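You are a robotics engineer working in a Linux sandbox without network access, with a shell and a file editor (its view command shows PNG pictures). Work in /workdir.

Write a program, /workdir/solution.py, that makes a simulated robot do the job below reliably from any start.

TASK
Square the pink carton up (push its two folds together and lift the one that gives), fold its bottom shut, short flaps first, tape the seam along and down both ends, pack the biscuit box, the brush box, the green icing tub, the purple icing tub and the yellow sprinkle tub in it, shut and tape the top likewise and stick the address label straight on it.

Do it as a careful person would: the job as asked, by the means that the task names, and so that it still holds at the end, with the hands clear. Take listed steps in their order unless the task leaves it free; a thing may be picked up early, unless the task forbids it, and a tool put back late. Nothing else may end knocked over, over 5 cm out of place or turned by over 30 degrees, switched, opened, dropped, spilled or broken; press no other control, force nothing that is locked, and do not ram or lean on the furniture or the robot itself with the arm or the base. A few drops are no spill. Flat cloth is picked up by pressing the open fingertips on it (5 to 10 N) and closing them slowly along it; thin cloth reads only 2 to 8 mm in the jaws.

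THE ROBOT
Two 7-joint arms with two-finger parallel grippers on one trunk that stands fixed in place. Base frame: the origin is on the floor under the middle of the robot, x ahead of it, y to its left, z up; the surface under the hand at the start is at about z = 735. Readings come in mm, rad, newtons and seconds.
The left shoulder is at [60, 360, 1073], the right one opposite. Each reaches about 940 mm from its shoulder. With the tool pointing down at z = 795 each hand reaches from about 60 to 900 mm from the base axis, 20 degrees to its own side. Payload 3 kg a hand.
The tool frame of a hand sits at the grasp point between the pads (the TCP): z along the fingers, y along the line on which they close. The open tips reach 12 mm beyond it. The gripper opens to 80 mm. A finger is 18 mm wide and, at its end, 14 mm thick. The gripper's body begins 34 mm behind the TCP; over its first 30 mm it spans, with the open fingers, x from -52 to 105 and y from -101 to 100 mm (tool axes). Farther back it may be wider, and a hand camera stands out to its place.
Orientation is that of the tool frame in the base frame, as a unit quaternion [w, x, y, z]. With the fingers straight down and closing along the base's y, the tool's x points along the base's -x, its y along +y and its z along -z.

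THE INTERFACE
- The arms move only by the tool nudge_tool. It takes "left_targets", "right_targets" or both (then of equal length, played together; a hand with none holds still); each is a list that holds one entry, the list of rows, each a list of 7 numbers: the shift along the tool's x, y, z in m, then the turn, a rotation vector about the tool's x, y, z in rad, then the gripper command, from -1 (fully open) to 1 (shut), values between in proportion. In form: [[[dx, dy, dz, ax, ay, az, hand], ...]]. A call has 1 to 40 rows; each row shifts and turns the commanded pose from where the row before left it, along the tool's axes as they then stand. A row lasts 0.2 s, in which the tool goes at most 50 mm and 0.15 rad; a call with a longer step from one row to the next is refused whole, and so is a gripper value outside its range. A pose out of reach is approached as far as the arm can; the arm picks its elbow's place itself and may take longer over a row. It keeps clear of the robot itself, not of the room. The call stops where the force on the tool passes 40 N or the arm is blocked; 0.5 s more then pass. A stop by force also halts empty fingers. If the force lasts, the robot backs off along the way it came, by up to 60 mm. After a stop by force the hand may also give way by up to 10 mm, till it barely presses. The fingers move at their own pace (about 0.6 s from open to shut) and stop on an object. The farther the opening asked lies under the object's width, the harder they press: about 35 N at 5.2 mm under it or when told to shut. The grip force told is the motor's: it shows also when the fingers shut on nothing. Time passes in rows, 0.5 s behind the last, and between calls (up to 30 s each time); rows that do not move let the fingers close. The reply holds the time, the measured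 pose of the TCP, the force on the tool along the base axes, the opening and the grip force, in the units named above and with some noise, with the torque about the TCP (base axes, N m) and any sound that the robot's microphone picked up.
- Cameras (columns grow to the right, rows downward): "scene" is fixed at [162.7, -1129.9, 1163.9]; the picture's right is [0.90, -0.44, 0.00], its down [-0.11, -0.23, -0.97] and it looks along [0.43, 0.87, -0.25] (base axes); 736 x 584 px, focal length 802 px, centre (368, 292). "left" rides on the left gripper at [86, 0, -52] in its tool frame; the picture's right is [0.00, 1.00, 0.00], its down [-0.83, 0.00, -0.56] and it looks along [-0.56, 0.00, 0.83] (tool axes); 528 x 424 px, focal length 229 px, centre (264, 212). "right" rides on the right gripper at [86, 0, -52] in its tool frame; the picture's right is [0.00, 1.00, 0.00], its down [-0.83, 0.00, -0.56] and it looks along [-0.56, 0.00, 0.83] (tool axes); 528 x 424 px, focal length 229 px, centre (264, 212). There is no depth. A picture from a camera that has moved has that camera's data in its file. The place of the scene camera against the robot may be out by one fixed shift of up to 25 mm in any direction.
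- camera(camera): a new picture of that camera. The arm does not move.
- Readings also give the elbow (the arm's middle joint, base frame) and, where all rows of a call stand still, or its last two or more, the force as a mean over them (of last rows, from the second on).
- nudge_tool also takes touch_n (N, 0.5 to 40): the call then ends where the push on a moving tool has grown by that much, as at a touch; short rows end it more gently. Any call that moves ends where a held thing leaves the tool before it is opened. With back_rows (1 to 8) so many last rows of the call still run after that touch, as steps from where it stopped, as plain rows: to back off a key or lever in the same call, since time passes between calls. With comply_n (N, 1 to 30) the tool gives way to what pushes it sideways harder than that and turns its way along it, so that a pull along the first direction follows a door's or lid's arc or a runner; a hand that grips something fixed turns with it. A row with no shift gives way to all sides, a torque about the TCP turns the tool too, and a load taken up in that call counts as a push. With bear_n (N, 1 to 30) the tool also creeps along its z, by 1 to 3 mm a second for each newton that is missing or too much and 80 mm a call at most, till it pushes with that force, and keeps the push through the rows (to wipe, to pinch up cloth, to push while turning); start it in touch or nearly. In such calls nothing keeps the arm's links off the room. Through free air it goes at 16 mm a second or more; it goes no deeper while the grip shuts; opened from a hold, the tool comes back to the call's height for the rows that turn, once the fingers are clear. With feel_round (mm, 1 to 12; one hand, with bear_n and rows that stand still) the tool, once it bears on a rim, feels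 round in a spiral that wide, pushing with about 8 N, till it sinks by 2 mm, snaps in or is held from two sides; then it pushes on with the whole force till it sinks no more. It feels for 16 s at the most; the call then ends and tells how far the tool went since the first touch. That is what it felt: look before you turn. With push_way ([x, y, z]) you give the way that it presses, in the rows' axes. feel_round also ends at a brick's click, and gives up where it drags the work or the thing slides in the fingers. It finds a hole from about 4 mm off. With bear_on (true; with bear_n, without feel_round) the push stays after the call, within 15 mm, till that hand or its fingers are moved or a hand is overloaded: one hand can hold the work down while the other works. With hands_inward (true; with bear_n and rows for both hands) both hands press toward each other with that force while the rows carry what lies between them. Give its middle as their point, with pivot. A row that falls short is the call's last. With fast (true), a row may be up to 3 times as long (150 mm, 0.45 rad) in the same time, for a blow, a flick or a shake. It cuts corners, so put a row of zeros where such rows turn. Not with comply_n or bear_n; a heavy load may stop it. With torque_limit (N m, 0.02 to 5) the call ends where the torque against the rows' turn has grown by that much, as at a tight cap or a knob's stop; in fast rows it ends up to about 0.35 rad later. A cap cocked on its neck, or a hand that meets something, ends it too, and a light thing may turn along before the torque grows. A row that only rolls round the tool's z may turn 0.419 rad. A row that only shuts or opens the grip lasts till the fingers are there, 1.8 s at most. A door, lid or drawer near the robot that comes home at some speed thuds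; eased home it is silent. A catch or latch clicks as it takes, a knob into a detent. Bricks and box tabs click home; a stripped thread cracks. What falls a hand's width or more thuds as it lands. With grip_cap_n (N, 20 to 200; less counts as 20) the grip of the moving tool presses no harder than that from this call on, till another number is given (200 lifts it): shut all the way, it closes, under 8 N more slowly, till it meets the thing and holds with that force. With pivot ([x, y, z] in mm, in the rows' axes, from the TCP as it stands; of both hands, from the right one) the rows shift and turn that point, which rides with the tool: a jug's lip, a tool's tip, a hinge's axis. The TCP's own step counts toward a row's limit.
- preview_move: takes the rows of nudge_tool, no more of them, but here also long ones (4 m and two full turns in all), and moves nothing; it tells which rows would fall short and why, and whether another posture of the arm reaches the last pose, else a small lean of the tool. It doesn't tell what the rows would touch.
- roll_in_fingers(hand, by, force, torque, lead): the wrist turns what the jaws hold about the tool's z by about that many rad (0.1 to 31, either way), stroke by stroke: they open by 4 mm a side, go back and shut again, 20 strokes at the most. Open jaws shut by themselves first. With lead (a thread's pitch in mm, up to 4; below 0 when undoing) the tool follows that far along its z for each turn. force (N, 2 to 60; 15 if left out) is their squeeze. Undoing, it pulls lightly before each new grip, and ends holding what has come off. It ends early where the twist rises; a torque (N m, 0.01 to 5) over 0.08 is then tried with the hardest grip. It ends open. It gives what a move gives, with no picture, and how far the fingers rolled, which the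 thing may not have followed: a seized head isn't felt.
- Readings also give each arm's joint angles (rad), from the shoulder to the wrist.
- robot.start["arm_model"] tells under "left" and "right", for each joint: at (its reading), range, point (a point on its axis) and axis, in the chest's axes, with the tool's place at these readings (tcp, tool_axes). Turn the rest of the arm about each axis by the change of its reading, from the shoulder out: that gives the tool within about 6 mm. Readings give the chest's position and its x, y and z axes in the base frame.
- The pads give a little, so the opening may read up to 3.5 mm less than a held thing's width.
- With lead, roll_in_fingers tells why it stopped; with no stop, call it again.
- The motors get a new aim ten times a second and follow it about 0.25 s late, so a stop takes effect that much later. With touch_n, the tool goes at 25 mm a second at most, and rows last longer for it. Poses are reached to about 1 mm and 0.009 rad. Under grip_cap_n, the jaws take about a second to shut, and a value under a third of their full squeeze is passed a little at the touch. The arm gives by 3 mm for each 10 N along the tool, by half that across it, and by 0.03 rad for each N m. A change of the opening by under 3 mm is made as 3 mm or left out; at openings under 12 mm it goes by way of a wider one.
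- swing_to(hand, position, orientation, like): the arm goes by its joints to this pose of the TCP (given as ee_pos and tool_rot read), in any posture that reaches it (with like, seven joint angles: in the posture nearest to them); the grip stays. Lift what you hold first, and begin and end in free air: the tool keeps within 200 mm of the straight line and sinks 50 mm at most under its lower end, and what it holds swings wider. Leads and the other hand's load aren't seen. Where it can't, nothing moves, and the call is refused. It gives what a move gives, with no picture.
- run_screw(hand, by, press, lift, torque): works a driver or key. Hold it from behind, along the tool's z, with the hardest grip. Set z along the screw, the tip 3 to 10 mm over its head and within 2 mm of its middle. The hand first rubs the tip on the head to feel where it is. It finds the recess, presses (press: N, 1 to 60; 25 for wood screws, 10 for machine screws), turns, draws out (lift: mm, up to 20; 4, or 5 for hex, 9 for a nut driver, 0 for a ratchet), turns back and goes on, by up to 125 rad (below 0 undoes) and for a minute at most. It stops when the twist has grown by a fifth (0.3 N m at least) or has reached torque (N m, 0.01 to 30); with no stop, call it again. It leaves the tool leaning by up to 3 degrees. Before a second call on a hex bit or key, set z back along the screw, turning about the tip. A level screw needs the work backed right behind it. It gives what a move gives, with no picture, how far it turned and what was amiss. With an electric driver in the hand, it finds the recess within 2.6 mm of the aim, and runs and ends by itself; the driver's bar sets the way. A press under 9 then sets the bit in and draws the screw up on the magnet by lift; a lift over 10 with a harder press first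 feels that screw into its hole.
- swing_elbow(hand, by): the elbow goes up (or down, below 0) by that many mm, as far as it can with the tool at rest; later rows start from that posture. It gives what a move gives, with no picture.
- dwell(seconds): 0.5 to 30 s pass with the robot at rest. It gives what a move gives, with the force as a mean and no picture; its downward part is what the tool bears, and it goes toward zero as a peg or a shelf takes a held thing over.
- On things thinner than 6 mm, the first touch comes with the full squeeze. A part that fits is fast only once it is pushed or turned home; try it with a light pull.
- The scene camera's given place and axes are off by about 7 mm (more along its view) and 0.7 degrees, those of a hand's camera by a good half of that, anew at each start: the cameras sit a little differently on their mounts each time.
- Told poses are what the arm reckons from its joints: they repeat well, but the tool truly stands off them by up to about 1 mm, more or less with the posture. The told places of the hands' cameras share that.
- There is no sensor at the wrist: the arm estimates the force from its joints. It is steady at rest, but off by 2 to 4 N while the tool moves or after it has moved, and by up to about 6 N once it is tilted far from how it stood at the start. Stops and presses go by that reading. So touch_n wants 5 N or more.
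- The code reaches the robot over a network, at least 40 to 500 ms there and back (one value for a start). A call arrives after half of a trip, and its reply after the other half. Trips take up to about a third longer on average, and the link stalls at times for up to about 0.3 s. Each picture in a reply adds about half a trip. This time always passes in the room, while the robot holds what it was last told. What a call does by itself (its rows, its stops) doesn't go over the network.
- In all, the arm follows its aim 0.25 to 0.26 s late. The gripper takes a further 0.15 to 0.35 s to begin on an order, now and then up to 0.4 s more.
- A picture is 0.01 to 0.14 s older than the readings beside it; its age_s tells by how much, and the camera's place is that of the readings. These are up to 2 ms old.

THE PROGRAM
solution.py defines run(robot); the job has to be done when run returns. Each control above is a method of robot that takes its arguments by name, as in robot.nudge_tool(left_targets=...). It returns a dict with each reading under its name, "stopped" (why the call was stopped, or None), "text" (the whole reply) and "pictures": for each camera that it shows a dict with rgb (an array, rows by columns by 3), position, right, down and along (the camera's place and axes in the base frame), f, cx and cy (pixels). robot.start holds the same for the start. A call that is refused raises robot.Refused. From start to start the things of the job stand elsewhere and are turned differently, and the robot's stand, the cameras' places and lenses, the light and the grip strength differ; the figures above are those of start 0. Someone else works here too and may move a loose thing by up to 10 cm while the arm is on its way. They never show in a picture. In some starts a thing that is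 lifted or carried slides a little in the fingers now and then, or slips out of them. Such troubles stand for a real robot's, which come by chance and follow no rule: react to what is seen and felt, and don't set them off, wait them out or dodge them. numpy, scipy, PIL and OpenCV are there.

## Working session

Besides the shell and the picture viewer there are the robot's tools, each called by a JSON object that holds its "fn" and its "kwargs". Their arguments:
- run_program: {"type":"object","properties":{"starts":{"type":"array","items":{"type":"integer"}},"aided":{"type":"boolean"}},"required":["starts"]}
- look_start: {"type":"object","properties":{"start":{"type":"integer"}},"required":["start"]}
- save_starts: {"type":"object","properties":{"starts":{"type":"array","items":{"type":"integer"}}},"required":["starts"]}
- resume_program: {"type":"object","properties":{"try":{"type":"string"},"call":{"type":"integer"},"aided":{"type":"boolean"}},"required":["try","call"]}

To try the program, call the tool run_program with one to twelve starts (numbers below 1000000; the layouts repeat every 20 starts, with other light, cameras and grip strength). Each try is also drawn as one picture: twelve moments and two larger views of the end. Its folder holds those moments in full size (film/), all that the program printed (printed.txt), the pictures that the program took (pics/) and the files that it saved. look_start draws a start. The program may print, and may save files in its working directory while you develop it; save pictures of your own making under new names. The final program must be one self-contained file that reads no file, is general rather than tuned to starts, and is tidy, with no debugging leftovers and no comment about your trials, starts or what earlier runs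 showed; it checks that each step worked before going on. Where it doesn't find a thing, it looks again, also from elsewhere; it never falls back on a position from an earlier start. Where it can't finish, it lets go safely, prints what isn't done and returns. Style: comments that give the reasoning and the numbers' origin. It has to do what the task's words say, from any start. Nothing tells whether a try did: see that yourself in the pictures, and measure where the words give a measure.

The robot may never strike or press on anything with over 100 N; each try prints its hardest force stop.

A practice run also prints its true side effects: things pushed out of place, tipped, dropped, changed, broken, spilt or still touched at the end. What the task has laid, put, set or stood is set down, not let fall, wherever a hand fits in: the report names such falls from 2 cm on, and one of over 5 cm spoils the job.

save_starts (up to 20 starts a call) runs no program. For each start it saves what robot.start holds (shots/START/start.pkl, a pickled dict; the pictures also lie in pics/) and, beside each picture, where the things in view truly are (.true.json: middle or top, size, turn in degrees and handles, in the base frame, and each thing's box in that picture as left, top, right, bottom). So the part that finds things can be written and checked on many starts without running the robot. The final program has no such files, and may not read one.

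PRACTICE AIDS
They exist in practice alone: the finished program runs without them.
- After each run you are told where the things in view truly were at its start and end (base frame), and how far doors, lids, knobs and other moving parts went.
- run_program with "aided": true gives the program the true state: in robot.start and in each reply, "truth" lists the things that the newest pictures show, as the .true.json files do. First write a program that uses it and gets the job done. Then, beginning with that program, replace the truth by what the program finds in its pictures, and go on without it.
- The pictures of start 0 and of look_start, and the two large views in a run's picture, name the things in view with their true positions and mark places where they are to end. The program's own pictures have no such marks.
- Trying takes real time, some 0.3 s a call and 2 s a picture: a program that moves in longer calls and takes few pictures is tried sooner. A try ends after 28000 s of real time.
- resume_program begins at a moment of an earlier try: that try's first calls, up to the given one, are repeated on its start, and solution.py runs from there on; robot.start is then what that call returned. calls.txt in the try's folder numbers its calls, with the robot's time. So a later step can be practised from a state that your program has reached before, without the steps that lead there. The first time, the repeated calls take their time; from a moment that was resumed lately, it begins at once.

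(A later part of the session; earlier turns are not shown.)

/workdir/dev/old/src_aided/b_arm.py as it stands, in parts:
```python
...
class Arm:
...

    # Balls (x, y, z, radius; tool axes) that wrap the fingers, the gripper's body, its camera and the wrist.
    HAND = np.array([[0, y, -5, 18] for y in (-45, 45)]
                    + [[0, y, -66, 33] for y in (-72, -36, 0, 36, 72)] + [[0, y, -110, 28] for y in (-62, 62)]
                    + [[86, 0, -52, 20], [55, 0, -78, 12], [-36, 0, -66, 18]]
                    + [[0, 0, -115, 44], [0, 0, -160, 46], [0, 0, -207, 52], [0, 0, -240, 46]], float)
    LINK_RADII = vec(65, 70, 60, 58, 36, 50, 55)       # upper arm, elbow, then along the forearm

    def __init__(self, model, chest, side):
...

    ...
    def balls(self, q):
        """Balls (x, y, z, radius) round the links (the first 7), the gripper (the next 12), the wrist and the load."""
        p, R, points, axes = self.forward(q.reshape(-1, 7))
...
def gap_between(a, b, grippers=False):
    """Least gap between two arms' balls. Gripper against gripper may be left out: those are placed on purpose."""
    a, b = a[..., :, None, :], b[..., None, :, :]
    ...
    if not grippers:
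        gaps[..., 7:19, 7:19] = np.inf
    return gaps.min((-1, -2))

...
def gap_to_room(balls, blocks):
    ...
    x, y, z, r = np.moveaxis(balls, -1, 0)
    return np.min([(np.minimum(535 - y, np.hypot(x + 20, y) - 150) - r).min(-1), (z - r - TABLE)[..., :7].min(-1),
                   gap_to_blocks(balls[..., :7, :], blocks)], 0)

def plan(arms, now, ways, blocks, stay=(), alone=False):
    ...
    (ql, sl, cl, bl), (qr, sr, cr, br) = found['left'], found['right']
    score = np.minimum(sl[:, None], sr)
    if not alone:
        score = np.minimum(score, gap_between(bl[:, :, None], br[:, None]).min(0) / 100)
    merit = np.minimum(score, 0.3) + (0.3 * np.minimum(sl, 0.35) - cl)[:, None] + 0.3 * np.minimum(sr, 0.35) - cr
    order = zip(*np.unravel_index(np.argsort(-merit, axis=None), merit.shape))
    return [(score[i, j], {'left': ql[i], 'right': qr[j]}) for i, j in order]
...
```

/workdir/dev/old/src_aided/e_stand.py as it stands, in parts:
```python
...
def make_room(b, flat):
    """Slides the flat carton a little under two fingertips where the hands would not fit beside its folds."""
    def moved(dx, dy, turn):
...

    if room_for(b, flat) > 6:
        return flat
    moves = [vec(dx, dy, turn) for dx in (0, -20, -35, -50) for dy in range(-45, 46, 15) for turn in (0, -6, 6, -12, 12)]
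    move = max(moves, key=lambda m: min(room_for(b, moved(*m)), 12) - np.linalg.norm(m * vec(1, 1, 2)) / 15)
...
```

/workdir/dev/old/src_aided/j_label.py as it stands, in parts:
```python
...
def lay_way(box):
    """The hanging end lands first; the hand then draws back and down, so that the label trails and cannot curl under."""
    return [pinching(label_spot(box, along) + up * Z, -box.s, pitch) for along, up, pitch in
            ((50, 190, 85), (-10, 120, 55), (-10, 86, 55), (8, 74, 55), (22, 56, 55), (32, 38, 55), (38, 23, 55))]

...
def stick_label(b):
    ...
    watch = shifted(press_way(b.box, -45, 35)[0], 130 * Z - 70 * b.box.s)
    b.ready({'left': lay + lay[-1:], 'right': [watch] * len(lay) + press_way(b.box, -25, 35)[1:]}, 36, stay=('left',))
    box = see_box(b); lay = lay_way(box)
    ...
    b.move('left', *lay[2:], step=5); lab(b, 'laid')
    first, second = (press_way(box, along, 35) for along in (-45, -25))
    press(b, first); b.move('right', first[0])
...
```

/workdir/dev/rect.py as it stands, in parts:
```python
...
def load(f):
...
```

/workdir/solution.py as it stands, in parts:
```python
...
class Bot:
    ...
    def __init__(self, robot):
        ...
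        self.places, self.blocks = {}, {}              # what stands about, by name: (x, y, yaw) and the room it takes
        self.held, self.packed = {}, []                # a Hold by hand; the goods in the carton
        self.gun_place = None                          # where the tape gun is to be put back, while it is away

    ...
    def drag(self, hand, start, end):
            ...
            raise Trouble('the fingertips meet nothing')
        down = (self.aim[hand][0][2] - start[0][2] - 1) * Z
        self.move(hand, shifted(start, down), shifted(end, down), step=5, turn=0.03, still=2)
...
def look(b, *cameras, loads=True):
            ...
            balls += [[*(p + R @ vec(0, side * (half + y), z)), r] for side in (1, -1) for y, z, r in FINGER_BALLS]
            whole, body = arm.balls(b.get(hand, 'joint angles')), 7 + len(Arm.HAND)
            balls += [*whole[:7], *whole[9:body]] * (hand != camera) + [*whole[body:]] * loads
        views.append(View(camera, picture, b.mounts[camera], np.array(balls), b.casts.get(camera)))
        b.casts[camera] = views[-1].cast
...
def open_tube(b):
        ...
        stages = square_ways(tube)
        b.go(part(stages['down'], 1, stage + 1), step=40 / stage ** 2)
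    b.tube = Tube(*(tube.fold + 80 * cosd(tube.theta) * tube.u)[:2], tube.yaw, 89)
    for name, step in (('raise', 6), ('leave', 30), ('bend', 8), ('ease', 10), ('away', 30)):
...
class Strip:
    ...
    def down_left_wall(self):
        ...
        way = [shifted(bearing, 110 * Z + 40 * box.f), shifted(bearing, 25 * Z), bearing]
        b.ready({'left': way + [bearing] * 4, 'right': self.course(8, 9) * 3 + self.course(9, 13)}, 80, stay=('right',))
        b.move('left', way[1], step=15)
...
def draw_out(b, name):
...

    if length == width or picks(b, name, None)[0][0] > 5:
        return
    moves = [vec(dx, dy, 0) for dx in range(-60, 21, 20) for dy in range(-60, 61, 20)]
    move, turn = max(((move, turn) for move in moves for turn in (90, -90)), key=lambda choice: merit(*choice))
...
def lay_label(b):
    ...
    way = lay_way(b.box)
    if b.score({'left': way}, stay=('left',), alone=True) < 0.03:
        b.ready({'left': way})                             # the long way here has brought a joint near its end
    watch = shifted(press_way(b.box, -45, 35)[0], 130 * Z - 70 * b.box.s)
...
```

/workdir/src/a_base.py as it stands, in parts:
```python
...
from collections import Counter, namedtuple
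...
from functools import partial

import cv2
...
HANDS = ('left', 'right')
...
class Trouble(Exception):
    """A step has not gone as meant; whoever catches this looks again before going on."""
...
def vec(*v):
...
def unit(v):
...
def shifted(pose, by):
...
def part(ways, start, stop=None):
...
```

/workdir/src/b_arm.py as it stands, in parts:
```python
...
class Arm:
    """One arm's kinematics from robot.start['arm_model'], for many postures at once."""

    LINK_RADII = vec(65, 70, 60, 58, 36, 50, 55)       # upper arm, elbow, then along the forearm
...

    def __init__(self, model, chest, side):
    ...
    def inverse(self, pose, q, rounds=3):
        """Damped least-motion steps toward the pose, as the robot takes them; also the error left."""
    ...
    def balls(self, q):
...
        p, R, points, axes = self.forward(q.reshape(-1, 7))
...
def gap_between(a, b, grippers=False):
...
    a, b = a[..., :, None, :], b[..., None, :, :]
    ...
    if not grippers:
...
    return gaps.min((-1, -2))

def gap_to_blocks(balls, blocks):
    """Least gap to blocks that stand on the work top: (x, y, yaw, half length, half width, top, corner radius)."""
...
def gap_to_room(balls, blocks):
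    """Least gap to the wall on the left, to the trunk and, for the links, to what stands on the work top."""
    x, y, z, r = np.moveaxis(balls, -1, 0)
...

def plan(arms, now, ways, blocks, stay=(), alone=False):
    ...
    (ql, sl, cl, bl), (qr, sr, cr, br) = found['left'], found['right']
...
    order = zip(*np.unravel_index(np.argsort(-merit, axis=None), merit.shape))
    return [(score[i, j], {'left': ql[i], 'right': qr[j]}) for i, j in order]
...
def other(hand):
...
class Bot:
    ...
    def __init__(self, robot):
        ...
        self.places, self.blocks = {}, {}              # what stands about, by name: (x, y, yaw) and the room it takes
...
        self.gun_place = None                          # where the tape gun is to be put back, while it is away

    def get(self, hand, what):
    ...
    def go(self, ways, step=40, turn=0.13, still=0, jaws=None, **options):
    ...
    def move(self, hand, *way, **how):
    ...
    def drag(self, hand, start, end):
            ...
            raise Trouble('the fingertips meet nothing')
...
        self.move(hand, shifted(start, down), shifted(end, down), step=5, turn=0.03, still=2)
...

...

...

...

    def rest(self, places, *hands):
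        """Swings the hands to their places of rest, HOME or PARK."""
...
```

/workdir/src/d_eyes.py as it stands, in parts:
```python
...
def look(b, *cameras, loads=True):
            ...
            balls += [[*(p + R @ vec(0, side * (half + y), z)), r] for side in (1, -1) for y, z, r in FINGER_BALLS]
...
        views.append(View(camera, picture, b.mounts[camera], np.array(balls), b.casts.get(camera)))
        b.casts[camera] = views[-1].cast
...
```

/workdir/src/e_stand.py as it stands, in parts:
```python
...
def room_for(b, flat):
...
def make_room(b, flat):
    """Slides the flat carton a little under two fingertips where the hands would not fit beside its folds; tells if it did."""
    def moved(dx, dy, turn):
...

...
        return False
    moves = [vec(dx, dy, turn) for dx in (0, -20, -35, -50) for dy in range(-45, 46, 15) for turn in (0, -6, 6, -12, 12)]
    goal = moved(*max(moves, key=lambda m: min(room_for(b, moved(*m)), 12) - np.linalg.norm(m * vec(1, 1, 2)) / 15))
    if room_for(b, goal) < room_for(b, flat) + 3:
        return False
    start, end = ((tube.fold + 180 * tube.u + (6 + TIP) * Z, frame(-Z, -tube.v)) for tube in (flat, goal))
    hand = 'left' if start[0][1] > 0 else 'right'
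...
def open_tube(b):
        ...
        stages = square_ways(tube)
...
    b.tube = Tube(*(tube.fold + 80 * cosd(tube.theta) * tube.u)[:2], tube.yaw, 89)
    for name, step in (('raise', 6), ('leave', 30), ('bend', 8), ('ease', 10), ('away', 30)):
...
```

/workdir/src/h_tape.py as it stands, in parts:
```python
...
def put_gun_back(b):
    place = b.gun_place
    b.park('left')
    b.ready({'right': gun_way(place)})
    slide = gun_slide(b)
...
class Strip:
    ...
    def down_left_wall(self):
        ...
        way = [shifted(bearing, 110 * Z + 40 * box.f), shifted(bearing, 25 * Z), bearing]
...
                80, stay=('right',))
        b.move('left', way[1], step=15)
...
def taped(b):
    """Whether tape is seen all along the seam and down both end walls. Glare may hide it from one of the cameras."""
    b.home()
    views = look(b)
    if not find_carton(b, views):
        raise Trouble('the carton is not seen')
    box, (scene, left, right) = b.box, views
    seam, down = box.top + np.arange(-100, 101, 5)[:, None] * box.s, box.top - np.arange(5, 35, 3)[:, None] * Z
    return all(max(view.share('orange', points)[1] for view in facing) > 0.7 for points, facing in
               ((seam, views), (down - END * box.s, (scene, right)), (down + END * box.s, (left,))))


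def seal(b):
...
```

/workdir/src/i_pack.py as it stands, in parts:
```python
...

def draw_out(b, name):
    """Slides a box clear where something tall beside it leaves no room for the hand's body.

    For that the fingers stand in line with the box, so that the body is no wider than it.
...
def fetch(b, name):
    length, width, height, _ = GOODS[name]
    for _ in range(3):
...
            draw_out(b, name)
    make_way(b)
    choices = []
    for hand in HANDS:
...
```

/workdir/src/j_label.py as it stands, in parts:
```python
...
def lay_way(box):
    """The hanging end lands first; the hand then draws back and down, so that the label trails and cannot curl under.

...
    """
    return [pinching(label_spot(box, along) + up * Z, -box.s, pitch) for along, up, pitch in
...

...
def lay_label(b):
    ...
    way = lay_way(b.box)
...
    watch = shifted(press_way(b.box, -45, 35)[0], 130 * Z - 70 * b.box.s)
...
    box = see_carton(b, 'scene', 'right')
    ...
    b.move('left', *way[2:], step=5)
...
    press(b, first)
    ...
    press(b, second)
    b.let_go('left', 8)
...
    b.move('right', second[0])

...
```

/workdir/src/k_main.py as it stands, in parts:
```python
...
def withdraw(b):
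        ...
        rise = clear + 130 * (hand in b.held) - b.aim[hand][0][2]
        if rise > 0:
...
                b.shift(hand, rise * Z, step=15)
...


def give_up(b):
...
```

```bash
cd /workdir && python3 - <<'EOF'
def sub(f, a, b, n=1):
    s=open(f).read(); assert s.count(a)==n, (f, a, s.count(a)); open(f,'w').write(s.replace(a,b))
A='src/b_arm.py'
sub(A, "down = (self.aim[hand][0][2] - start[0][2] - 1) * Z", "down = (self.aim[hand][0][2] - start[0][2] - 3.5) * Z")
sub(A, '''    """Least gap between two arms' balls. Gripper against gripper may be left out: those are placed on purpose."""''',
       '''    """Least gap between two arms' balls. Grippers and loads may be left out against each other: they are placed on purpose."""''')
sub(A, """        gaps[..., 7:19, 7:19] = np.inf
""", """        gaps[..., Arm.GRIPPER:, Arm.GRIPPER:] = np.inf
""")
sub(A, """    # Balls (x, y, z, radius; tool axes) that wrap the fingers, the gripper's body, its camera and the wrist.
    HAND = np.array([[0, y, -5, 18] for y in (-45, 45)]
                    + [[0, y, -66, 33] for y in (-72, -36, 0, 36, 72)] + [[0, y, -110, 28] for y in (-62, 62)]
                    + [[86, 0, -52, 20], [55, 0, -78, 12], [-36, 0, -66, 18]]
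                    + [[0, 0, -115, 44], [0, 0, -160, 46], [0, 0, -207, 52], [0, 0, -240, 46]], float)
    LINK_RADII = vec(65, 70, 60, 58, 36, 50, 55)       # upper arm, elbow, then along the forearm
""", """    LINK_RADII = vec(65, 70, 60, 58, 36, 50, 55)       # upper arm, elbow, then along the forearm
    # Balls (x, y, z, radius; tool axes) that wrap the wrist, the gripper's body, its camera and the fingers.
    HAND = np.array([[0, 0, -240, 46], [0, 0, -207, 52], [0, 0, -160, 46], [0, 0, -115, 44]]
                    + [[0, y, -110, 28] for y in (-62, 62)] + [[0, y, -66, 33] for y in (-72, -36, 0, 36, 72)]
                    + [[86, 0, -52, 20], [55, 0, -78, 12], [-36, 0, -66, 18]] + [[0, y, -5, 18] for y in (-45, 45)], float)
    WRIST, GRIPPER, FINGERS, LOAD = 7, 11, 21, 23      # where each part begins among the balls of the whole arm
""")
sub(A, '''"""Balls (x, y, z, radius) round the links (the first 7), the gripper (the next 12), the wrist and the load."""''', '''"""Balls (x, y, z, radius) round the links, the hand and the load."""''')
sub(A, """    return np.min([(np.minimum(535 - y, np.hypot(x + 20, y) - 150) - r).min(-1), (z - r - TABLE)[..., :7].min(-1),
                   gap_to_blocks(balls[..., :7, :], blocks)], 0)""", """    return np.min([(np.minimum(535 - y, np.hypot(x + 20, y) - 150) - r).min(-1), (z - r - TABLE)[..., :Arm.WRIST].min(-1),
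                   gap_to_blocks(balls[..., :Arm.WRIST, :], blocks)], 0)""")
sub(A, """    score = np.minimum(sl[:, None], sr)
    if not alone:
        score = np.minimum(score, gap_between(bl[:, :, None], br[:, None]).min(0) / 100)
    merit = np.minimum(score, 0.3) + (0.3 * np.minimum(sl, 0.35) - cl)[:, None] + 0.3 * np.minimum(sr, 0.35) - cr
""", """    apart = 1 if alone else gap_between(bl[:, :, None], br[:, None]).min(0) / 100
    scores = np.array(np.broadcast_arrays(sl[:, None], sr, apart))
    score = scores.min(0)
    merit = np.minimum(score, 0.3) + 0.5 * np.minimum(scores, 0.35).sum(0) - cl[:, None] - cr
""")
sub(A, "        self.held, self.packed = {}, []                # a Hold by hand; the goods in the carton\n", "        self.held, self.packed = {}, []                # a Hold by hand; what has gone into or onto the carton\n")
sub(A, '''    def rest(self, places, *hands):''', '''    def part_arms(self):
        """Where the arms are too close for a swing, steps one hand at a time the way that frees them most."""
        def gaps(hand, by):
            arm, blocks = self.arms[hand], self.clutter() + self.blocks.get('carton', [])
            q, error = arm.inverse(shifted(self.aim[hand], by), self.get(hand, 'joint angles')[None], 10)
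            balls, neighbour = arm.balls(q[0]), self.arms[other(hand)].balls(self.get(other(hand), 'joint angles'))
            return gap_between(balls, neighbour, True), min(gap_to_blocks(balls, blocks), gap_to_room(balls, blocks), 20) - 1e3 * error[0]

        def merit(hand, by):
            (apart, room), (_, before) = gaps(hand, by), gaps(hand, 0 * by)
            return apart + 2 * min(room - before, 0)

        steps = [(hand, 30 * unit(by)) for hand in HANDS for by in (X, -X, Y, -Y, Z, X + Z, Z - X, Y + Z, Z - Y)]
        for _ in range(8):
            if gaps('left', 0 * Z)[0] < 35:
                with suppress(Trouble):
                    self.shift(*max(steps, key=lambda step: merit(*step)), step=10)

    def rest(self, places, *hands):''')
sub('src/a_base.py', "from functools import partial\n", "from contextlib import suppress\nfrom functools import partial\n")
D='src/d_eyes.py'
sub(D, """            whole, body = arm.balls(b.get(hand, 'joint angles')), 7 + len(Arm.HAND)
            balls += [*whole[:7], *whole[9:body]] * (hand != camera) + [*whole[body:]] * loads
""", """            whole = arm.balls(b.get(hand, 'joint angles'))
            balls += [*whole[:Arm.FINGERS]] * (hand != camera) + [*whole[Arm.LOAD:]] * loads
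""")
E='src/e_stand.py'
sub(E, """    if room_for(b, flat) > 6:
        return
""", """    if flat.theta > 8 or room_for(b, flat) > 6:
        return False
""")
sub(E, """    if room_for(b, goal) < room_for(b, flat) + 3:
        return
""", """    if room_for(b, goal) < room_for(b, flat) + 3:
        return False
""")
sub(E, """    b.home()
    see_carton(b)


def open_tube(b):
    if b.tube.theta < 8:
        make_room(b, b.tube)
""", """    b.home()
    see_carton(b)
    return True


def open_tube(b):
    for _ in range(3):                                     # the fingertips may slip on the card
        if not make_room(b, b.tube):
            break
""")
sub(E, '''would not fit beside its folds."""''', '''would not fit beside its folds; tells if it did."""''')
sub(E, """        b.go(part(stages['down'], 1, stage + 1), step=40 / stage ** 2)
""", """        if b.go(part(stages['down'], 1, stage + 1), **({'step': 5, 'touch_n': 10} if stage == 2 else {})):
            raise Trouble('a hand meets something beside the carton')
""")
H='src/h_tape.py'
sub(H, "    place = b.gun_place\n", "    place = b.gun_place\n    b.park('left')\n")
sub(H, """        b.ready({'left': way + [bearing] * 4, 'right': self.course(8, 9) * 3 + self.course(9, 13)}, 80, stay=('right',))""",
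       """        b.ready({'left': way + [bearing] * 4 + way[:1], 'right': self.course(8, 9) * 3 + self.course(9, 13) + self.course(12, 13)},
                80, stay=('right',))""")
I='src/i_pack.py'
sub(I, """    if length == width or picks(b, name, None)[0][0] > 5:
        return
    moves""", """    moves""")
sub(I, """    draw_out(b, name)
    make_way(b)
""", """    for _ in range(3):
        if length > width and picks(b, name, None)[0][0] < 5:
            draw_out(b, name)
    make_way(b)
""")
J='src/j_label.py'
sub(J, '''    """The hanging end lands first; the hand then draws back and down, so that the label trails and cannot curl under."""''',
'''    """The hanging end lands first; the hand then draws back and down, so that the label trails and cannot curl under.

    Held flatter than this, the wrist would be stretched and the elbow would swing out to the wall.
    """''')
sub(J, "((50, 190, 85), (-10, 120, 55), (-10, 86, 55), (8, 74, 55), (22, 56, 55), (32, 38, 55), (38, 23, 55))]", "((50, 190, 85), (-21, 122, 65), (-21, 90, 65), (-2, 79, 65), (17, 59, 65), (28, 39, 65), (35, 23, 65))]")
sub(J, "watch = shifted(press_way(b.box, -45, 35)[0], 130 * Z - 70 * b.box.s)", "watch = shifted(press_way(b.box, -45, 35)[0], 130 * Z - 70 * b.box.s)")
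sub(J, "+ press_way(b.box, -25, 35)[1:]}", "+ press_way(b.box, -30, 55)[1:]}")
sub(J, "first, second = (press_way(box, along, 35) for along in (-45, -25))", "first, second = (press_way(box, along, 55) for along in (-46, -30))")
sub(J, """    b.let_go('left', 8)
    b.move('left', pinching(label_spot(box, 65) + 40 * Z, -box.s, 55), step=3)
    b.shift('left', 150 * Z + 100 * box.s)
""", """    b.let_go('left', 8)
    b.packed.append('label')
    b.move('left', pinching(label_spot(box, 60) + 43 * Z, -box.s, 65), step=3)
    b.move('left', shifted(way[0], 50 * box.s))
""")
sub(J, "if b.score({'left': way}, stay=('left',), alone=True) < 0.03:\n        b.ready({'left': way})                             # the long way here has brought a joint near its end",
 "if b.score({'left': way}, stay=('left',), alone=True) < 0.25:\n        with suppress(Trouble):\n            b.ready({'left': way})                         # the long way here has let the posture drift")
K='src/k_main.py'
sub(K, """        if rise > 0:
            try:
                b.shift(hand, rise * Z, step=15)
            except Trouble:
                pass                                       # as high as it goes; the swing from here checks its way
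""", """        if rise > 0:
            with suppress(Trouble):                        # as high as it goes; the swing from there checks its way
                b.shift(hand, rise * Z, step=15)
    b.part_arms()
""")
EOF
grep -n "7:19\|\[:7\]\|:7,\|HAND\[" src/*.py; sed -n '/^def lay_label/,/^def rub/p' src/j_label.py
```

```text
src/b_arm.py:105:                     + Arm.HAND[Arm.HAND[:, 2] < -100].tolist())
def lay_label(b):
    """The right hand pins the label's far end before the left one lets go; it would else follow the fingers."""
    way = lay_way(b.box)
    if b.score({'left': way}, stay=('left',), alone=True) < 0.25:
        with suppress(Trouble):
            b.ready({'left': way})                         # the long way here has let the posture drift
    watch = shifted(press_way(b.box, -45, 35)[0], 130 * Z - 70 * b.box.s)
    b.ready({'left': way + way[-1:], 'right': [watch] * len(way) + press_way(b.box, -30, 55)[1:]}, 36, stay=('left',))
    box = see_carton(b, 'scene', 'right')
    way = lay_way(box)
    b.move('left', *way[:2], step=15)
    b.move('left', *way[2:], step=5)
    first, second = (press_way(box, along, 55) for along in (-46, -30))
    press(b, first)
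    b.move('right', first[0])
    press(b, second)
    b.let_go('left', 8)
    b.packed.append('label')
    b.move('left', pinching(label_spot(box, 60) + 43 * Z, -box.s, 65), step=3)
    b.move('left', shifted(way[0], 50 * box.s))
    b.move('right', second[0])


def rub_label(b):
```

```bash
cd /workdir && ls && ls src dev && wc -l src/* && cat dev/b.sh
```

```text
__pycache__
dev
pics
runs
shots
solution.py
src
start0
v
dev:
b.sh
col.py
data.py
dip.py
dip2.py
e1.py
e10.py
e11.py
e12.py
e13.py
e14.py
e15.py
e16.py
e17.py
e18.py
e2.py
e20.py
e21.py
e22.py
e23.py
e24.py
e25.py
e26.py
e27.py
e28.py
e29.py
e3.py
e30.py
e31.py
e32.py
e33.py
e4.py
e5.py
e6.py
e7.py
e8.py
e9.py
fake.py
flap0.py
gun0.py
kin.py
kin2.py
last.sh
lay.py
lib0.py
maps.py
model0.py
mont.py
move0.py
off.py
off2.py
old
old_e_stand.py
pic.sh
plan0.py
rect.py
scan1.py
stand0.py
t1.py
t2.py
t3.py
t4.py
t5.py
t6.py
tr.sh
truths.py
v1.py
v10.py
v2.py
v3.py
v4.py
v5.py
v6.py
v7.py
v8.py
v9.py
vis.py
w1.py
w2.py
w3.py
w4.py
w5.py
w6.py
w7.py
world.py

src:
a_base.py
b_arm.py
c_things.py
c_vision.py
d_eyes.py
e_stand.py
f_flaps.py
g_carry.py
h_tape.py
i_pack.py
j_label.py
k_main.py
z_dev.py
  100 src/a_base.py
  355 src/b_arm.py
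   75 src/c_things.py
  278 src/c_vision.py
  194 src/d_eyes.py
  109 src/e_stand.py
  137 src/f_flaps.py
  126 src/g_carry.py
  222 src/h_tape.py
  166 src/i_pack.py
  117 src/j_label.py
   61 src/k_main.py
  105 src/z_dev.py
 2045 total
#!/bin/bash
# b.sh final | b.sh [experiment]
cd /workdir
if [ "$1" = final ]; then cat src/[a-y]_*.py > solution.py; else cat src/[a-z]_*.py ${1:+dev/$1.py} > solution.py; fi
python3 -m py_compile solution.py
```

```bash
cd /workdir && cat src/a_base.py src/b_arm.py
```

```text
import re
from collections import Counter, namedtuple
from contextlib import suppress
from functools import partial

import cv2
import numpy as np
from scipy.spatial.transform import Rotation

X, Y, Z = np.eye(3)
DOWN = np.diag([-1.0, 1.0, -1.0])      # tool axes with the fingers straight down
HANDS = ('left', 'right')
CAMERAS = ('scene', *HANDS)


class Trouble(Exception):
    """A step has not gone as meant; whoever catches this looks again before going on."""


# ---------------------------------------------------------------- geometry
# Lengths are mm and angles degrees. A pose is (position, matrix of axes); a way is a list of poses.

def vec(*v):
    return np.array(v, float)


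def unit(v):
    return np.asarray(v, float) / np.linalg.norm(v)


def sind(a):
    return np.sin(np.radians(a))


def cosd(a):
    return np.cos(np.radians(a))


def heading(v):
    return np.degrees(np.arctan2(v[1], v[0]))


def wrap(angle, period=360):
    return (angle + period / 2) % period - period / 2


def rot(axis, angle):
    return Rotation.from_rotvec(unit(axis) * np.radians(angle)).as_matrix()


def frame(z, x):
    """Axes with this z, and with their x as near to the given one as can be."""
    z = unit(z)
    x = unit(x - z * np.dot(x, z))
    return np.column_stack([x, np.cross(z, x), z])


def shifted(pose, by):
    return pose[0] + by, pose[1]


def slid(pose, slide):
    """The pose for a hand whose load has slid between the pads: along the tool's x and z, and about its y."""
    return pose[0] + pose[1] @ vec(slide[0], 0, slide[1]), pose[1] @ rot(Y, slide[2])


def steps_between(a, b, step, turn):
    """How many steps of at most `step` mm and `turn` rad lead from one pose to the other."""
    angle = Rotation.from_matrix(a[1].T @ b[1]).magnitude()
    return int(max(1, np.ceil(max(np.linalg.norm(b[0] - a[0]) / step, angle / turn) - 1e-6)))


def between(a, b, n):
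    spin = Rotation.from_matrix(a[1].T @ b[1]).as_rotvec()
    return [(a[0] + (b[0] - a[0]) * k, a[1] @ Rotation.from_rotvec(spin * k).as_matrix())
            for k in np.arange(1, n + 1) / n]


def filled(ways, step, turn):
    """The hands' ways (of equal length) with poses put in between, still in step with each other."""
    out = {hand: [way[0]] for hand, way in ways.items()}
    for k in range(1, len(next(iter(ways.values())))):
        n = max(steps_between(way[k - 1], way[k], step, turn) for way in ways.values())
        for hand, way in ways.items():
            out[hand] += between(way[k - 1], way[k], n)
    return out


def part(ways, start, stop=None):
    return {hand: way[start:stop] for hand, way in ways.items()}


def joined(stages):
    return {hand: [pose for ways in stages.values() for pose in ways[hand]] for hand in HANDS}


def paired(moments):
    """A list of (left pose, right pose) as the two hands' ways."""
    return {hand: [m[i] for m in moments] for i, hand in enumerate(HANDS)}


# ---------------------------------------------------------------- the arms

class Arm:
    """One arm's kinematics from robot.start['arm_model'], for many postures at once."""

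    LINK_RADII = vec(65, 70, 60, 58, 36, 50, 55)       # upper arm, elbow, then along the forearm
    # Balls (x, y, z, radius; tool axes) that wrap the wrist, the gripper's body, its camera and the fingers.
    HAND = np.array([[0, 0, -240, 46], [0, 0, -207, 52], [0, 0, -160, 46], [0, 0, -115, 44]]
                    + [[0, y, -110, 28] for y in (-62, 62)] + [[0, y, -66, 33] for y in (-72, -36, 0, 36, 72)]
                    + [[86, 0, -52, 20], [55, 0, -78, 12], [-36, 0, -66, 18]] + [[0, y, -5, 18] for y in (-45, 45)], float)
    WRIST, GRIPPER, FINGERS, LOAD = 7, 11, 21, 23      # where each part begins among the balls of the whole arm

    def __init__(self, model, chest, side):
        self.side = side
        self.zero, self.limits = np.array(model['at']), np.array(model['range'])
        self.points, self.axes = np.array(model['point']) + chest, np.array([unit(a) for a in model['axis']])
        self.tcp, self.tool = np.array(model['tcp']) + chest, np.array(model['tool_axes']).T
        self.cross = np.array([np.cross(np.eye(3), a) for a in self.axes])
        self.load = np.zeros((0, 4))                   # balls round what the hand holds

    def forward(self, q):
        d = (q - self.zero)[:, :, None, None]
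        turns = np.eye(3) + np.sin(d) * self.cross + (1 - np.cos(d)) * (self.cross @ self.cross)
        R, t = np.tile(np.eye(3), (len(q), 1, 1)), np.zeros((len(q), 3))
        points, axes = np.empty((len(q), 7, 3)), np.empty((len(q), 7, 3))
        for i in range(7):
            points[:, i], axes[:, i] = R @ self.points[i] + t, R @ self.axes[i]
            R = R @ turns[:, i]
            t = points[:, i] - R @ self.points[i]
        return R @ self.tcp + t, R @ self.tool, points, axes

    def inverse(self, pose, q, rounds=3):
        """Damped least-motion steps toward the pose, as the robot takes them; also the error left."""
        for k in range(rounds + 1):
            p, R, points, axes = self.forward(q)
            e = np.hstack([(pose[0] - p) / 300, Rotation.from_matrix(pose[1] @ R.transpose(0, 2, 1)).as_rotvec()])
            error = np.abs(e).max(1)
            if k == rounds or error.max() < 2e-3:
                return q, error
            J = np.concatenate([np.cross(axes, p[:, None] - points) / 300, axes], 2)
            dq = (J @ np.linalg.solve(J.transpose(0, 2, 1) @ J + 1e-3 * np.eye(6), e[..., None]))[..., 0]
            q = np.clip(q + dq * np.minimum(1, 0.4 / (np.abs(dq).max(1, keepdims=True) + 1e-9)), *self.limits.T)

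    def postures(self, pose, now):
        """Distinct postures that reach the pose, from seeds near the present one and spread widely."""
        rng = np.random.default_rng(0)
        q = rng.uniform([-1.0, -0.6, -1.0, 1.2, -2.3, -0.3, -3.4], [1.4, 1.0, 1.0, 2.8, 2.3, 2.8, 1.9], (90, 7))
        q[0], q[1:20] = now, now + rng.normal(0, 0.3, (19, 7))
        q, error = self.inverse(pose, np.clip(q, *self.limits.T), 40)
        kept = []
        for one in q[error < 3e-3]:
            if all(np.abs(one - other).max() > 0.12 for other in kept):
                kept.append(one)
        return np.array(kept).reshape(-1, 7)

    def follow(self, q, way):
        track = []
        for pose in way:
            q, error = self.inverse(pose, q)
            track.append((q, error))
        return map(np.array, zip(*track))

    def balls(self, q):
        """Balls (x, y, z, radius) round the links, the hand and the load."""
        p, R, points, axes = self.forward(q.reshape(-1, 7))
        elbow, wrist, beam = points[:, 3], points[:, 4], -self.side * 80 * axes[:, 5]
        forearm = 384 * np.sign(np.sum(axes[:, 4] * (wrist - elbow), 1, keepdims=True)) * axes[:, 4]
        links = np.stack([(points[:, 1] + 2 * points[:, 2]) / 3, elbow, wrist - 0.8 * forearm, wrist - 0.55 * forearm,
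                          wrist - 0.28 * forearm + beam, wrist + beam, wrist], 1)
        carried = np.vstack([self.HAND, self.load])
        middles = np.concatenate([links, p[:, None] + carried[:, :3] @ R.transpose(0, 2, 1)], 1)
        radii = np.broadcast_to(np.r_[self.LINK_RADII, carried[:, 3]][:, None], (*middles.shape[:2], 1))
        return np.concatenate([middles, radii], 2).reshape(*q.shape[:-1], -1, 4)


def gap_between(a, b, grippers=False):
    """Least gap between two arms' balls. Grippers and loads may be left out against each other: they are placed on purpose."""
    a, b = a[..., :, None, :], b[..., None, :, :]
    gaps = np.linalg.norm(a[..., :3] - b[..., :3], axis=-1) - a[..., 3] - b[..., 3]
    if not grippers:
        gaps[..., Arm.GRIPPER:, Arm.GRIPPER:] = np.inf
    return gaps.min((-1, -2))


def gap_to_blocks(balls, blocks):
    """Least gap to blocks that stand on the work top: (x, y, yaw, half length, half width, top, corner radius)."""
    x, y, z, r = np.moveaxis(balls, -1, 0)
    gaps = np.full(x.shape, 500.0)
    for bx, by, yaw, length, width, top, corner in blocks:
        along, across = (x - bx) * cosd(yaw) + (y - by) * sind(yaw), (y - by) * cosd(yaw) - (x - bx) * sind(yaw)
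        along, across = np.abs(along) - length + corner, np.abs(across) - width + corner
        aside = np.hypot(np.maximum(along, 0), np.maximum(across, 0)) + np.minimum(np.maximum(along, across), 0) - corner
        inside = np.minimum(np.maximum(aside, z - top), 0)
        gaps = np.minimum(gaps, np.hypot(np.maximum(aside, 0), np.maximum(z - top, 0)) + inside)
    return (gaps - r).min(-1)


def hand_balls(way, opening):
    """Small balls over fingers, body, camera, back plate and wrist, at each pose of the way."""
    shape = np.array([[0, side * (opening / 2 + y), z, 9] for side in (1, -1) for y, z in ((6, 4), (9, -10), (14, -25))]
                     + [[x, y, z, r] for wide, z, r in ((14, -40, 6), (22, -70, 10), (18, -95, 10)) for x in (wide, -wide)
                        for y in np.linspace(r - 101, 101 - r, 11)]
                     + [[92, 0, -61, 21], [55, 0, -78, 10]] + [[-48, y, z, 5] for y in (14, -14) for z in (-55, -84)]
                     + Arm.HAND[Arm.HAND[:, 2] < -100].tolist())
    return np.vstack([np.c_[p + shape[:, :3] @ R.T, shape[:, 3]] for p, R in way])


def gap_to_room(balls, blocks):
    """Least gap to the wall on the left, to the trunk and, for the links, to what stands on the work top."""
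    x, y, z, r = np.moveaxis(balls, -1, 0)
    return np.min([(np.minimum(535 - y, np.hypot(x + 20, y) - 150) - r).min(-1), (z - r - TABLE)[..., :Arm.WRIST].min(-1),
                   gap_to_blocks(balls[..., :Arm.WRIST, :], blocks)], 0)


def plan(arms, now, ways, blocks, stay=(), alone=False):
    """Postures to begin the ways in, best first, as (score, {hand: joint angles}).

    The robot keeps its posture along rows, so the start has to suit the whole way. The score is the
    least of: room to the joints' limits in rad, gaps in 100 mm, and a penalty for poses out of reach.
    Hands in `stay` keep the posture they have; with `alone` the other arm will be out of the way.
    """
    ways, found = filled(ways, 40, 0.15), {}
    for hand, arm in arms.items():
        if hand not in ways:
            found[hand] = now[hand][None], np.ones(1), np.zeros(1), arm.balls(now[hand][None])[None]
            continue
        q = now[hand][None] if hand in stay else arm.postures(ways[hand][0], now[hand])
        if not len(q):
            return []
        track, error = arm.follow(q, ways[hand])
        balls = arm.balls(track)
        room = np.minimum(track - arm.limits[:, 0], arm.limits[:, 1] - track).min((0, 2))
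        score = np.min([room - 10 * np.maximum(error.max(0) - 0.01, 0), gap_to_room(balls, blocks).min(0) / 100,
                        (balls[:, :, 1, 2].min(0) - 1050) / 300], 0)
        # A short swing, a smooth track and an upright elbow are liked.
        cost = (0.02 * np.linalg.norm(q - now[hand], axis=1) + 0.03 * np.abs(track[:, :, [0, 2]]).mean((0, 2))
                + 0.1 * np.abs(np.diff(track, axis=0, append=track[-1:])).max((0, 2)))
        best = np.argsort(cost - np.minimum(score, 0.35))[:12]
        found[hand] = q[best], score[best], cost[best], balls[::2, best]
    (ql, sl, cl, bl), (qr, sr, cr, br) = found['left'], found['right']
    apart = 1 if alone else gap_between(bl[:, :, None], br[:, None]).min(0) / 100
    scores = np.array(np.broadcast_arrays(sl[:, None], sr, apart))
    score = scores.min(0)
    merit = np.minimum(score, 0.3) + 0.5 * np.minimum(scores, 0.35).sum(0) - cl[:, None] - cr
    order = zip(*np.unravel_index(np.argsort(-merit, axis=None), merit.shape))
    return [(score[i, j], {'left': ql[i], 'right': qr[j]}) for i, j in order]


Hold = namedtuple('Hold', 'name place grip')       # a thing, where it stood, and the hand's pose that took it there
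HOME = {'left': (vec(480, 300, 1140), DOWN), 'right': (vec(480, -300, 1140), DOWN)}     # with a view of the work
PARK = {'left': (vec(580, 420, 1200), DOWN), 'right': (vec(580, -420, 1200), DOWN)}     # out of the other's way


def other(hand):
    return HANDS[hand == 'left']


class Bot:
    """The robot, moved by poses in the base frame, and what it knows of the work."""

    def __init__(self, robot):
        self.robot, self.reading, self.heard = robot, dict(robot.start), Counter()
        chest = np.array(robot.start['chest position'])
        self.arms = {hand: Arm(robot.start['arm_model'][hand], chest, side) for hand, side in zip(HANDS, (1, -1))}
        self.aim = {hand: self.pose(hand) for hand in HANDS}
        self.opening = {hand: 80 for hand in HANDS}
        self.mounts, self.casts, self.lessons = {camera: np.zeros(6) for camera in CAMERAS}, {}, 0
        self.tube = self.box = self.edge = None        # the carton lying or standing; the work top's near edge
        self.places, self.blocks = {}, {}              # what stands about, by name: (x, y, yaw) and the room it takes
        self.held, self.packed = {}, []                # a Hold by hand; what has gone into or onto the carton
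        self.gun_place = None                          # where the tape gun is to be put back, while it is away

    def get(self, hand, what):
        return np.array(self.reading[f'{hand}_{what}'], float)

    def pose(self, hand):
        w, x, y, z = self.get(hand, 'tool_rot')
        return self.get(hand, 'ee_pos'), Rotation.from_quat([x, y, z, w]).as_matrix()

    def call(self, control, **arguments):
        try:
            reply = getattr(self.robot, control)(**arguments)
        except self.robot.Refused as refusal:
            raise Trouble(f'{control} refused: {refusal}')
        self.reading.update(reply)
        for sounds in re.findall(r'heard: (.*)', reply['text']):
            self.heard.update(sounds.split(', '))
        return reply

    def go(self, ways, step=40, turn=0.13, still=0, jaws=None, **options):
        """Follows the ways by rows of at most `step` mm and `turn` rad, then rests for `still` rows.

        Returns True where a touch that was asked for ended the move; any other stop is a Trouble.
        """
        ways = filled({hand: [self.aim[hand], *way] for hand, way in ways.items()}, step, turn)
        rows = {}
        for hand, way in ways.items():
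            way += way[-1:] * still
            if jaws is not None:
                self.opening[hand] = jaws
            rows[hand] = [[*map(float, R.T @ (q - p) / 1000), *map(float, Rotation.from_matrix(R.T @ Q).as_rotvec()),
                           float(1 - self.opening[hand] / 40)] for (p, R), (q, Q) in zip(way, way[1:])]
        for i in range(0, len(rows[hand]), 40):
            reply = self.call('nudge_tool', **{f'{hand}_targets': [rows[hand][i:i + 40]] for hand in ways}, **options)
            if reply['stopped'] or 'out of reach' in reply['text']:
                self.aim.update({hand: self.pose(hand) for hand in ways})
                if reply['stopped'] and 'touch_n' in options:
                    return True
                raise Trouble(reply['stopped'] or 'a pose was out of reach')
        self.aim.update({hand: way[-1] for hand, way in ways.items()})
        return False

    def move(self, hand, *way, **how):
        return self.go({hand: way}, **how)

    def shift(self, hand, by, **how):
        return self.move(hand, shifted(self.aim[hand], by), **how)

    def jaws(self, hand, opening, still=4, **options):
        self.move(hand, self.aim[hand], jaws=opening, still=still, **options)

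    def take(self, hand, name, width, balls):
        """Shuts the jaws on a thing; lets go again unless they read about its width. `balls` wrap it, in tool axes."""
        opening = self.opening[hand]
        self.jaws(hand, 0)
        if not self.grips(hand, width):
            self.jaws(hand, opening)
            raise Trouble(f'the {name} is not between the fingers')
        self.held[hand], self.arms[hand].load = Hold(name, self.places[name], self.aim[hand]), balls
        del self.blocks[name]

    def grips(self, hand, width):
        return -5 < self.get(hand, 'grip_width') - width < 3           # the pads give by up to 3.5 mm

    def let_go(self, hand, opening):
        self.jaws(hand, opening)
        self.held.pop(hand, None)
        self.arms[hand].load = np.zeros((0, 4))

    def drag(self, hand, start, end):
        """Slides a flat thing under the two fingertips, which press on it with some 10 N."""
        self.move(hand, shifted(start, 20 * Z))
        if not self.move(hand, shifted(start, -6 * Z), step=4, touch_n=7):
            raise Trouble('the fingertips meet nothing')
        down = (self.aim[hand][0][2] - start[0][2] - 3.5) * Z
        self.move(hand, shifted(start, down), shifted(end, down), step=5, turn=0.03, still=2)
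        self.move(hand, shifted(end, 200 * Z))

    def dwell(self, seconds):
        self.call('dwell', seconds=seconds)

    def clutter(self, *but):
        return [block for name, blocks in self.blocks.items() if name not in ('carton', *but) for block in blocks]

    def options(self, ways, **how):
        return plan(self.arms, {hand: self.get(hand, 'joint angles') for hand in HANDS}, ways, self.clutter(), **how)

    def score(self, ways, **how):
        options = self.options(ways, **how)
        return options[0][0] if options else -9

    def ready(self, ways, jaws=None, stay=(), alone=False):
        """Swings to the first poses of the ways, in postures that suit the whole of them."""
        options = self.options(ways, stay=stay, alone=alone)
        if not options:
            raise Trouble('no posture reaches the place')
        movers = [hand for hand in ways if hand not in stay]
        if jaws is not None and any(self.opening[hand] != jaws for hand in movers):
            self.go({hand: [self.aim[hand]] for hand in movers}, jaws=jaws)
        refused = []
        for _, posture in options[:1] + options:           # after a refusal the way is roundabout, first to the same posture
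            waiting = list(movers)
            if len(refused) > 12 or any((hand, tuple(posture[hand])) in refused[1:] for hand in movers):
                continue
            while waiting:
                (_, route), hand = max(((self.route(hand, ways[hand][0], posture[hand], bool(refused)), hand)
                                        for hand in waiting), key=lambda r: r[0][0])
                if not all(self.swing(hand, *leg) for leg in route):
                    refused.append((hand, tuple(posture[hand])))
                    break
                waiting.remove(hand)
            else:
                return
        raise Trouble('the arms find no way to their places')

    def route(self, hand, pose, posture, roundabout):
        """Swings, as (pose, posture), that end there and brush nothing; also their least gap.

        A swing goes evenly by the joints. Where that is not clear, it is made higher up or by way of the rest pose.
        """
        arm, now = self.arms[hand], self.get(hand, 'joint angles')
        neighbour = self.arms[other(hand)].balls(self.get(other(hand), 'joint angles'))
        blocks = self.clutter() + self.blocks.get('carton', [])

        def leg(pose, near):
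            return pose, arm.inverse(pose, near[None], 20)[0][0]

        def gap(route):
            stops = [now] + [q for _, q in route]
            gaps = [25]
            for a, b in zip(stops, stops[1:]):
                track = np.linspace(a, b, 16)[1:-1]
                balls, heights = arm.balls(track), arm.forward(np.vstack([a, b, track]))[0][:, 2]
                gaps += [gap_to_blocks(balls, blocks).min(), gap_between(balls, neighbour, True).min(),
                         gap_to_room(balls, blocks).min() + 15, heights[2:].min() - heights[:2].min() + 60]
            return min(gaps)

        goal, rest = (pose, posture), leg(HOME[hand], arm.zero)
        up, over = leg(shifted(self.aim[hand], 110 * Z), now), leg(shifted(pose, 110 * Z), posture)
        routes = [[rest, goal], [rest, over, goal], [up, rest, goal], [up, rest, over, goal]]
        routes += [] if roundabout else [[goal], [over, goal], [up, goal], [up, over, goal]]
        return max(((gap(route), route) for route in routes), key=lambda r: r[0] - 2 * len(r[1]))

    def swing(self, hand, pose, posture):
        x, y, z, w = map(float, Rotation.from_matrix(pose[1]).as_quat())
        try:
            reply = self.call('swing_to', hand=hand, position=pose[0].tolist(), orientation=[w, x, y, z],
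                              like=posture.tolist())
        except Trouble:
            return False
        self.aim[hand] = self.pose(hand)
        if reply['stopped']:
            raise Trouble(reply['stopped'])
        return True

    def part_arms(self):
        """Where the arms are too close for a swing, steps one hand at a time the way that frees them most."""
        def gaps(hand, by):
            arm, blocks = self.arms[hand], self.clutter() + self.blocks.get('carton', [])
            q, error = arm.inverse(shifted(self.aim[hand], by), self.get(hand, 'joint angles')[None], 10)
            balls, neighbour = arm.balls(q[0]), self.arms[other(hand)].balls(self.get(other(hand), 'joint angles'))
            return gap_between(balls, neighbour, True), min(gap_to_blocks(balls, blocks), gap_to_room(balls, blocks), 20) - 1e3 * error[0]

        def merit(hand, by):
            (apart, room), (_, before) = gaps(hand, by), gaps(hand, 0 * by)
            return apart + 2 * min(room - before, 0)

        steps = [(hand, 30 * unit(by)) for hand in HANDS for by in (X, -X, Y, -Y, Z, X + Z, Z - X, Y + Z, Z - Y)]
        for _ in range(8):
            if gaps('left', 0 * Z)[0] < 35:
                with suppress(Trouble):
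                    self.shift(*max(steps, key=lambda step: merit(*step)), step=10)

    def rest(self, places, *hands):
        """Swings the hands to their places of rest, HOME or PARK."""
        away = [hand for hand in hands or HANDS if steps_between(self.aim[hand], places[hand], 5, 0.1) > 1]
        if away:
            self.ready({hand: [places[hand]] for hand in away})

    def home(self, *hands):
        self.rest(HOME, *hands)

    def park(self, *hands):
        self.rest(PARK, *hands)
```

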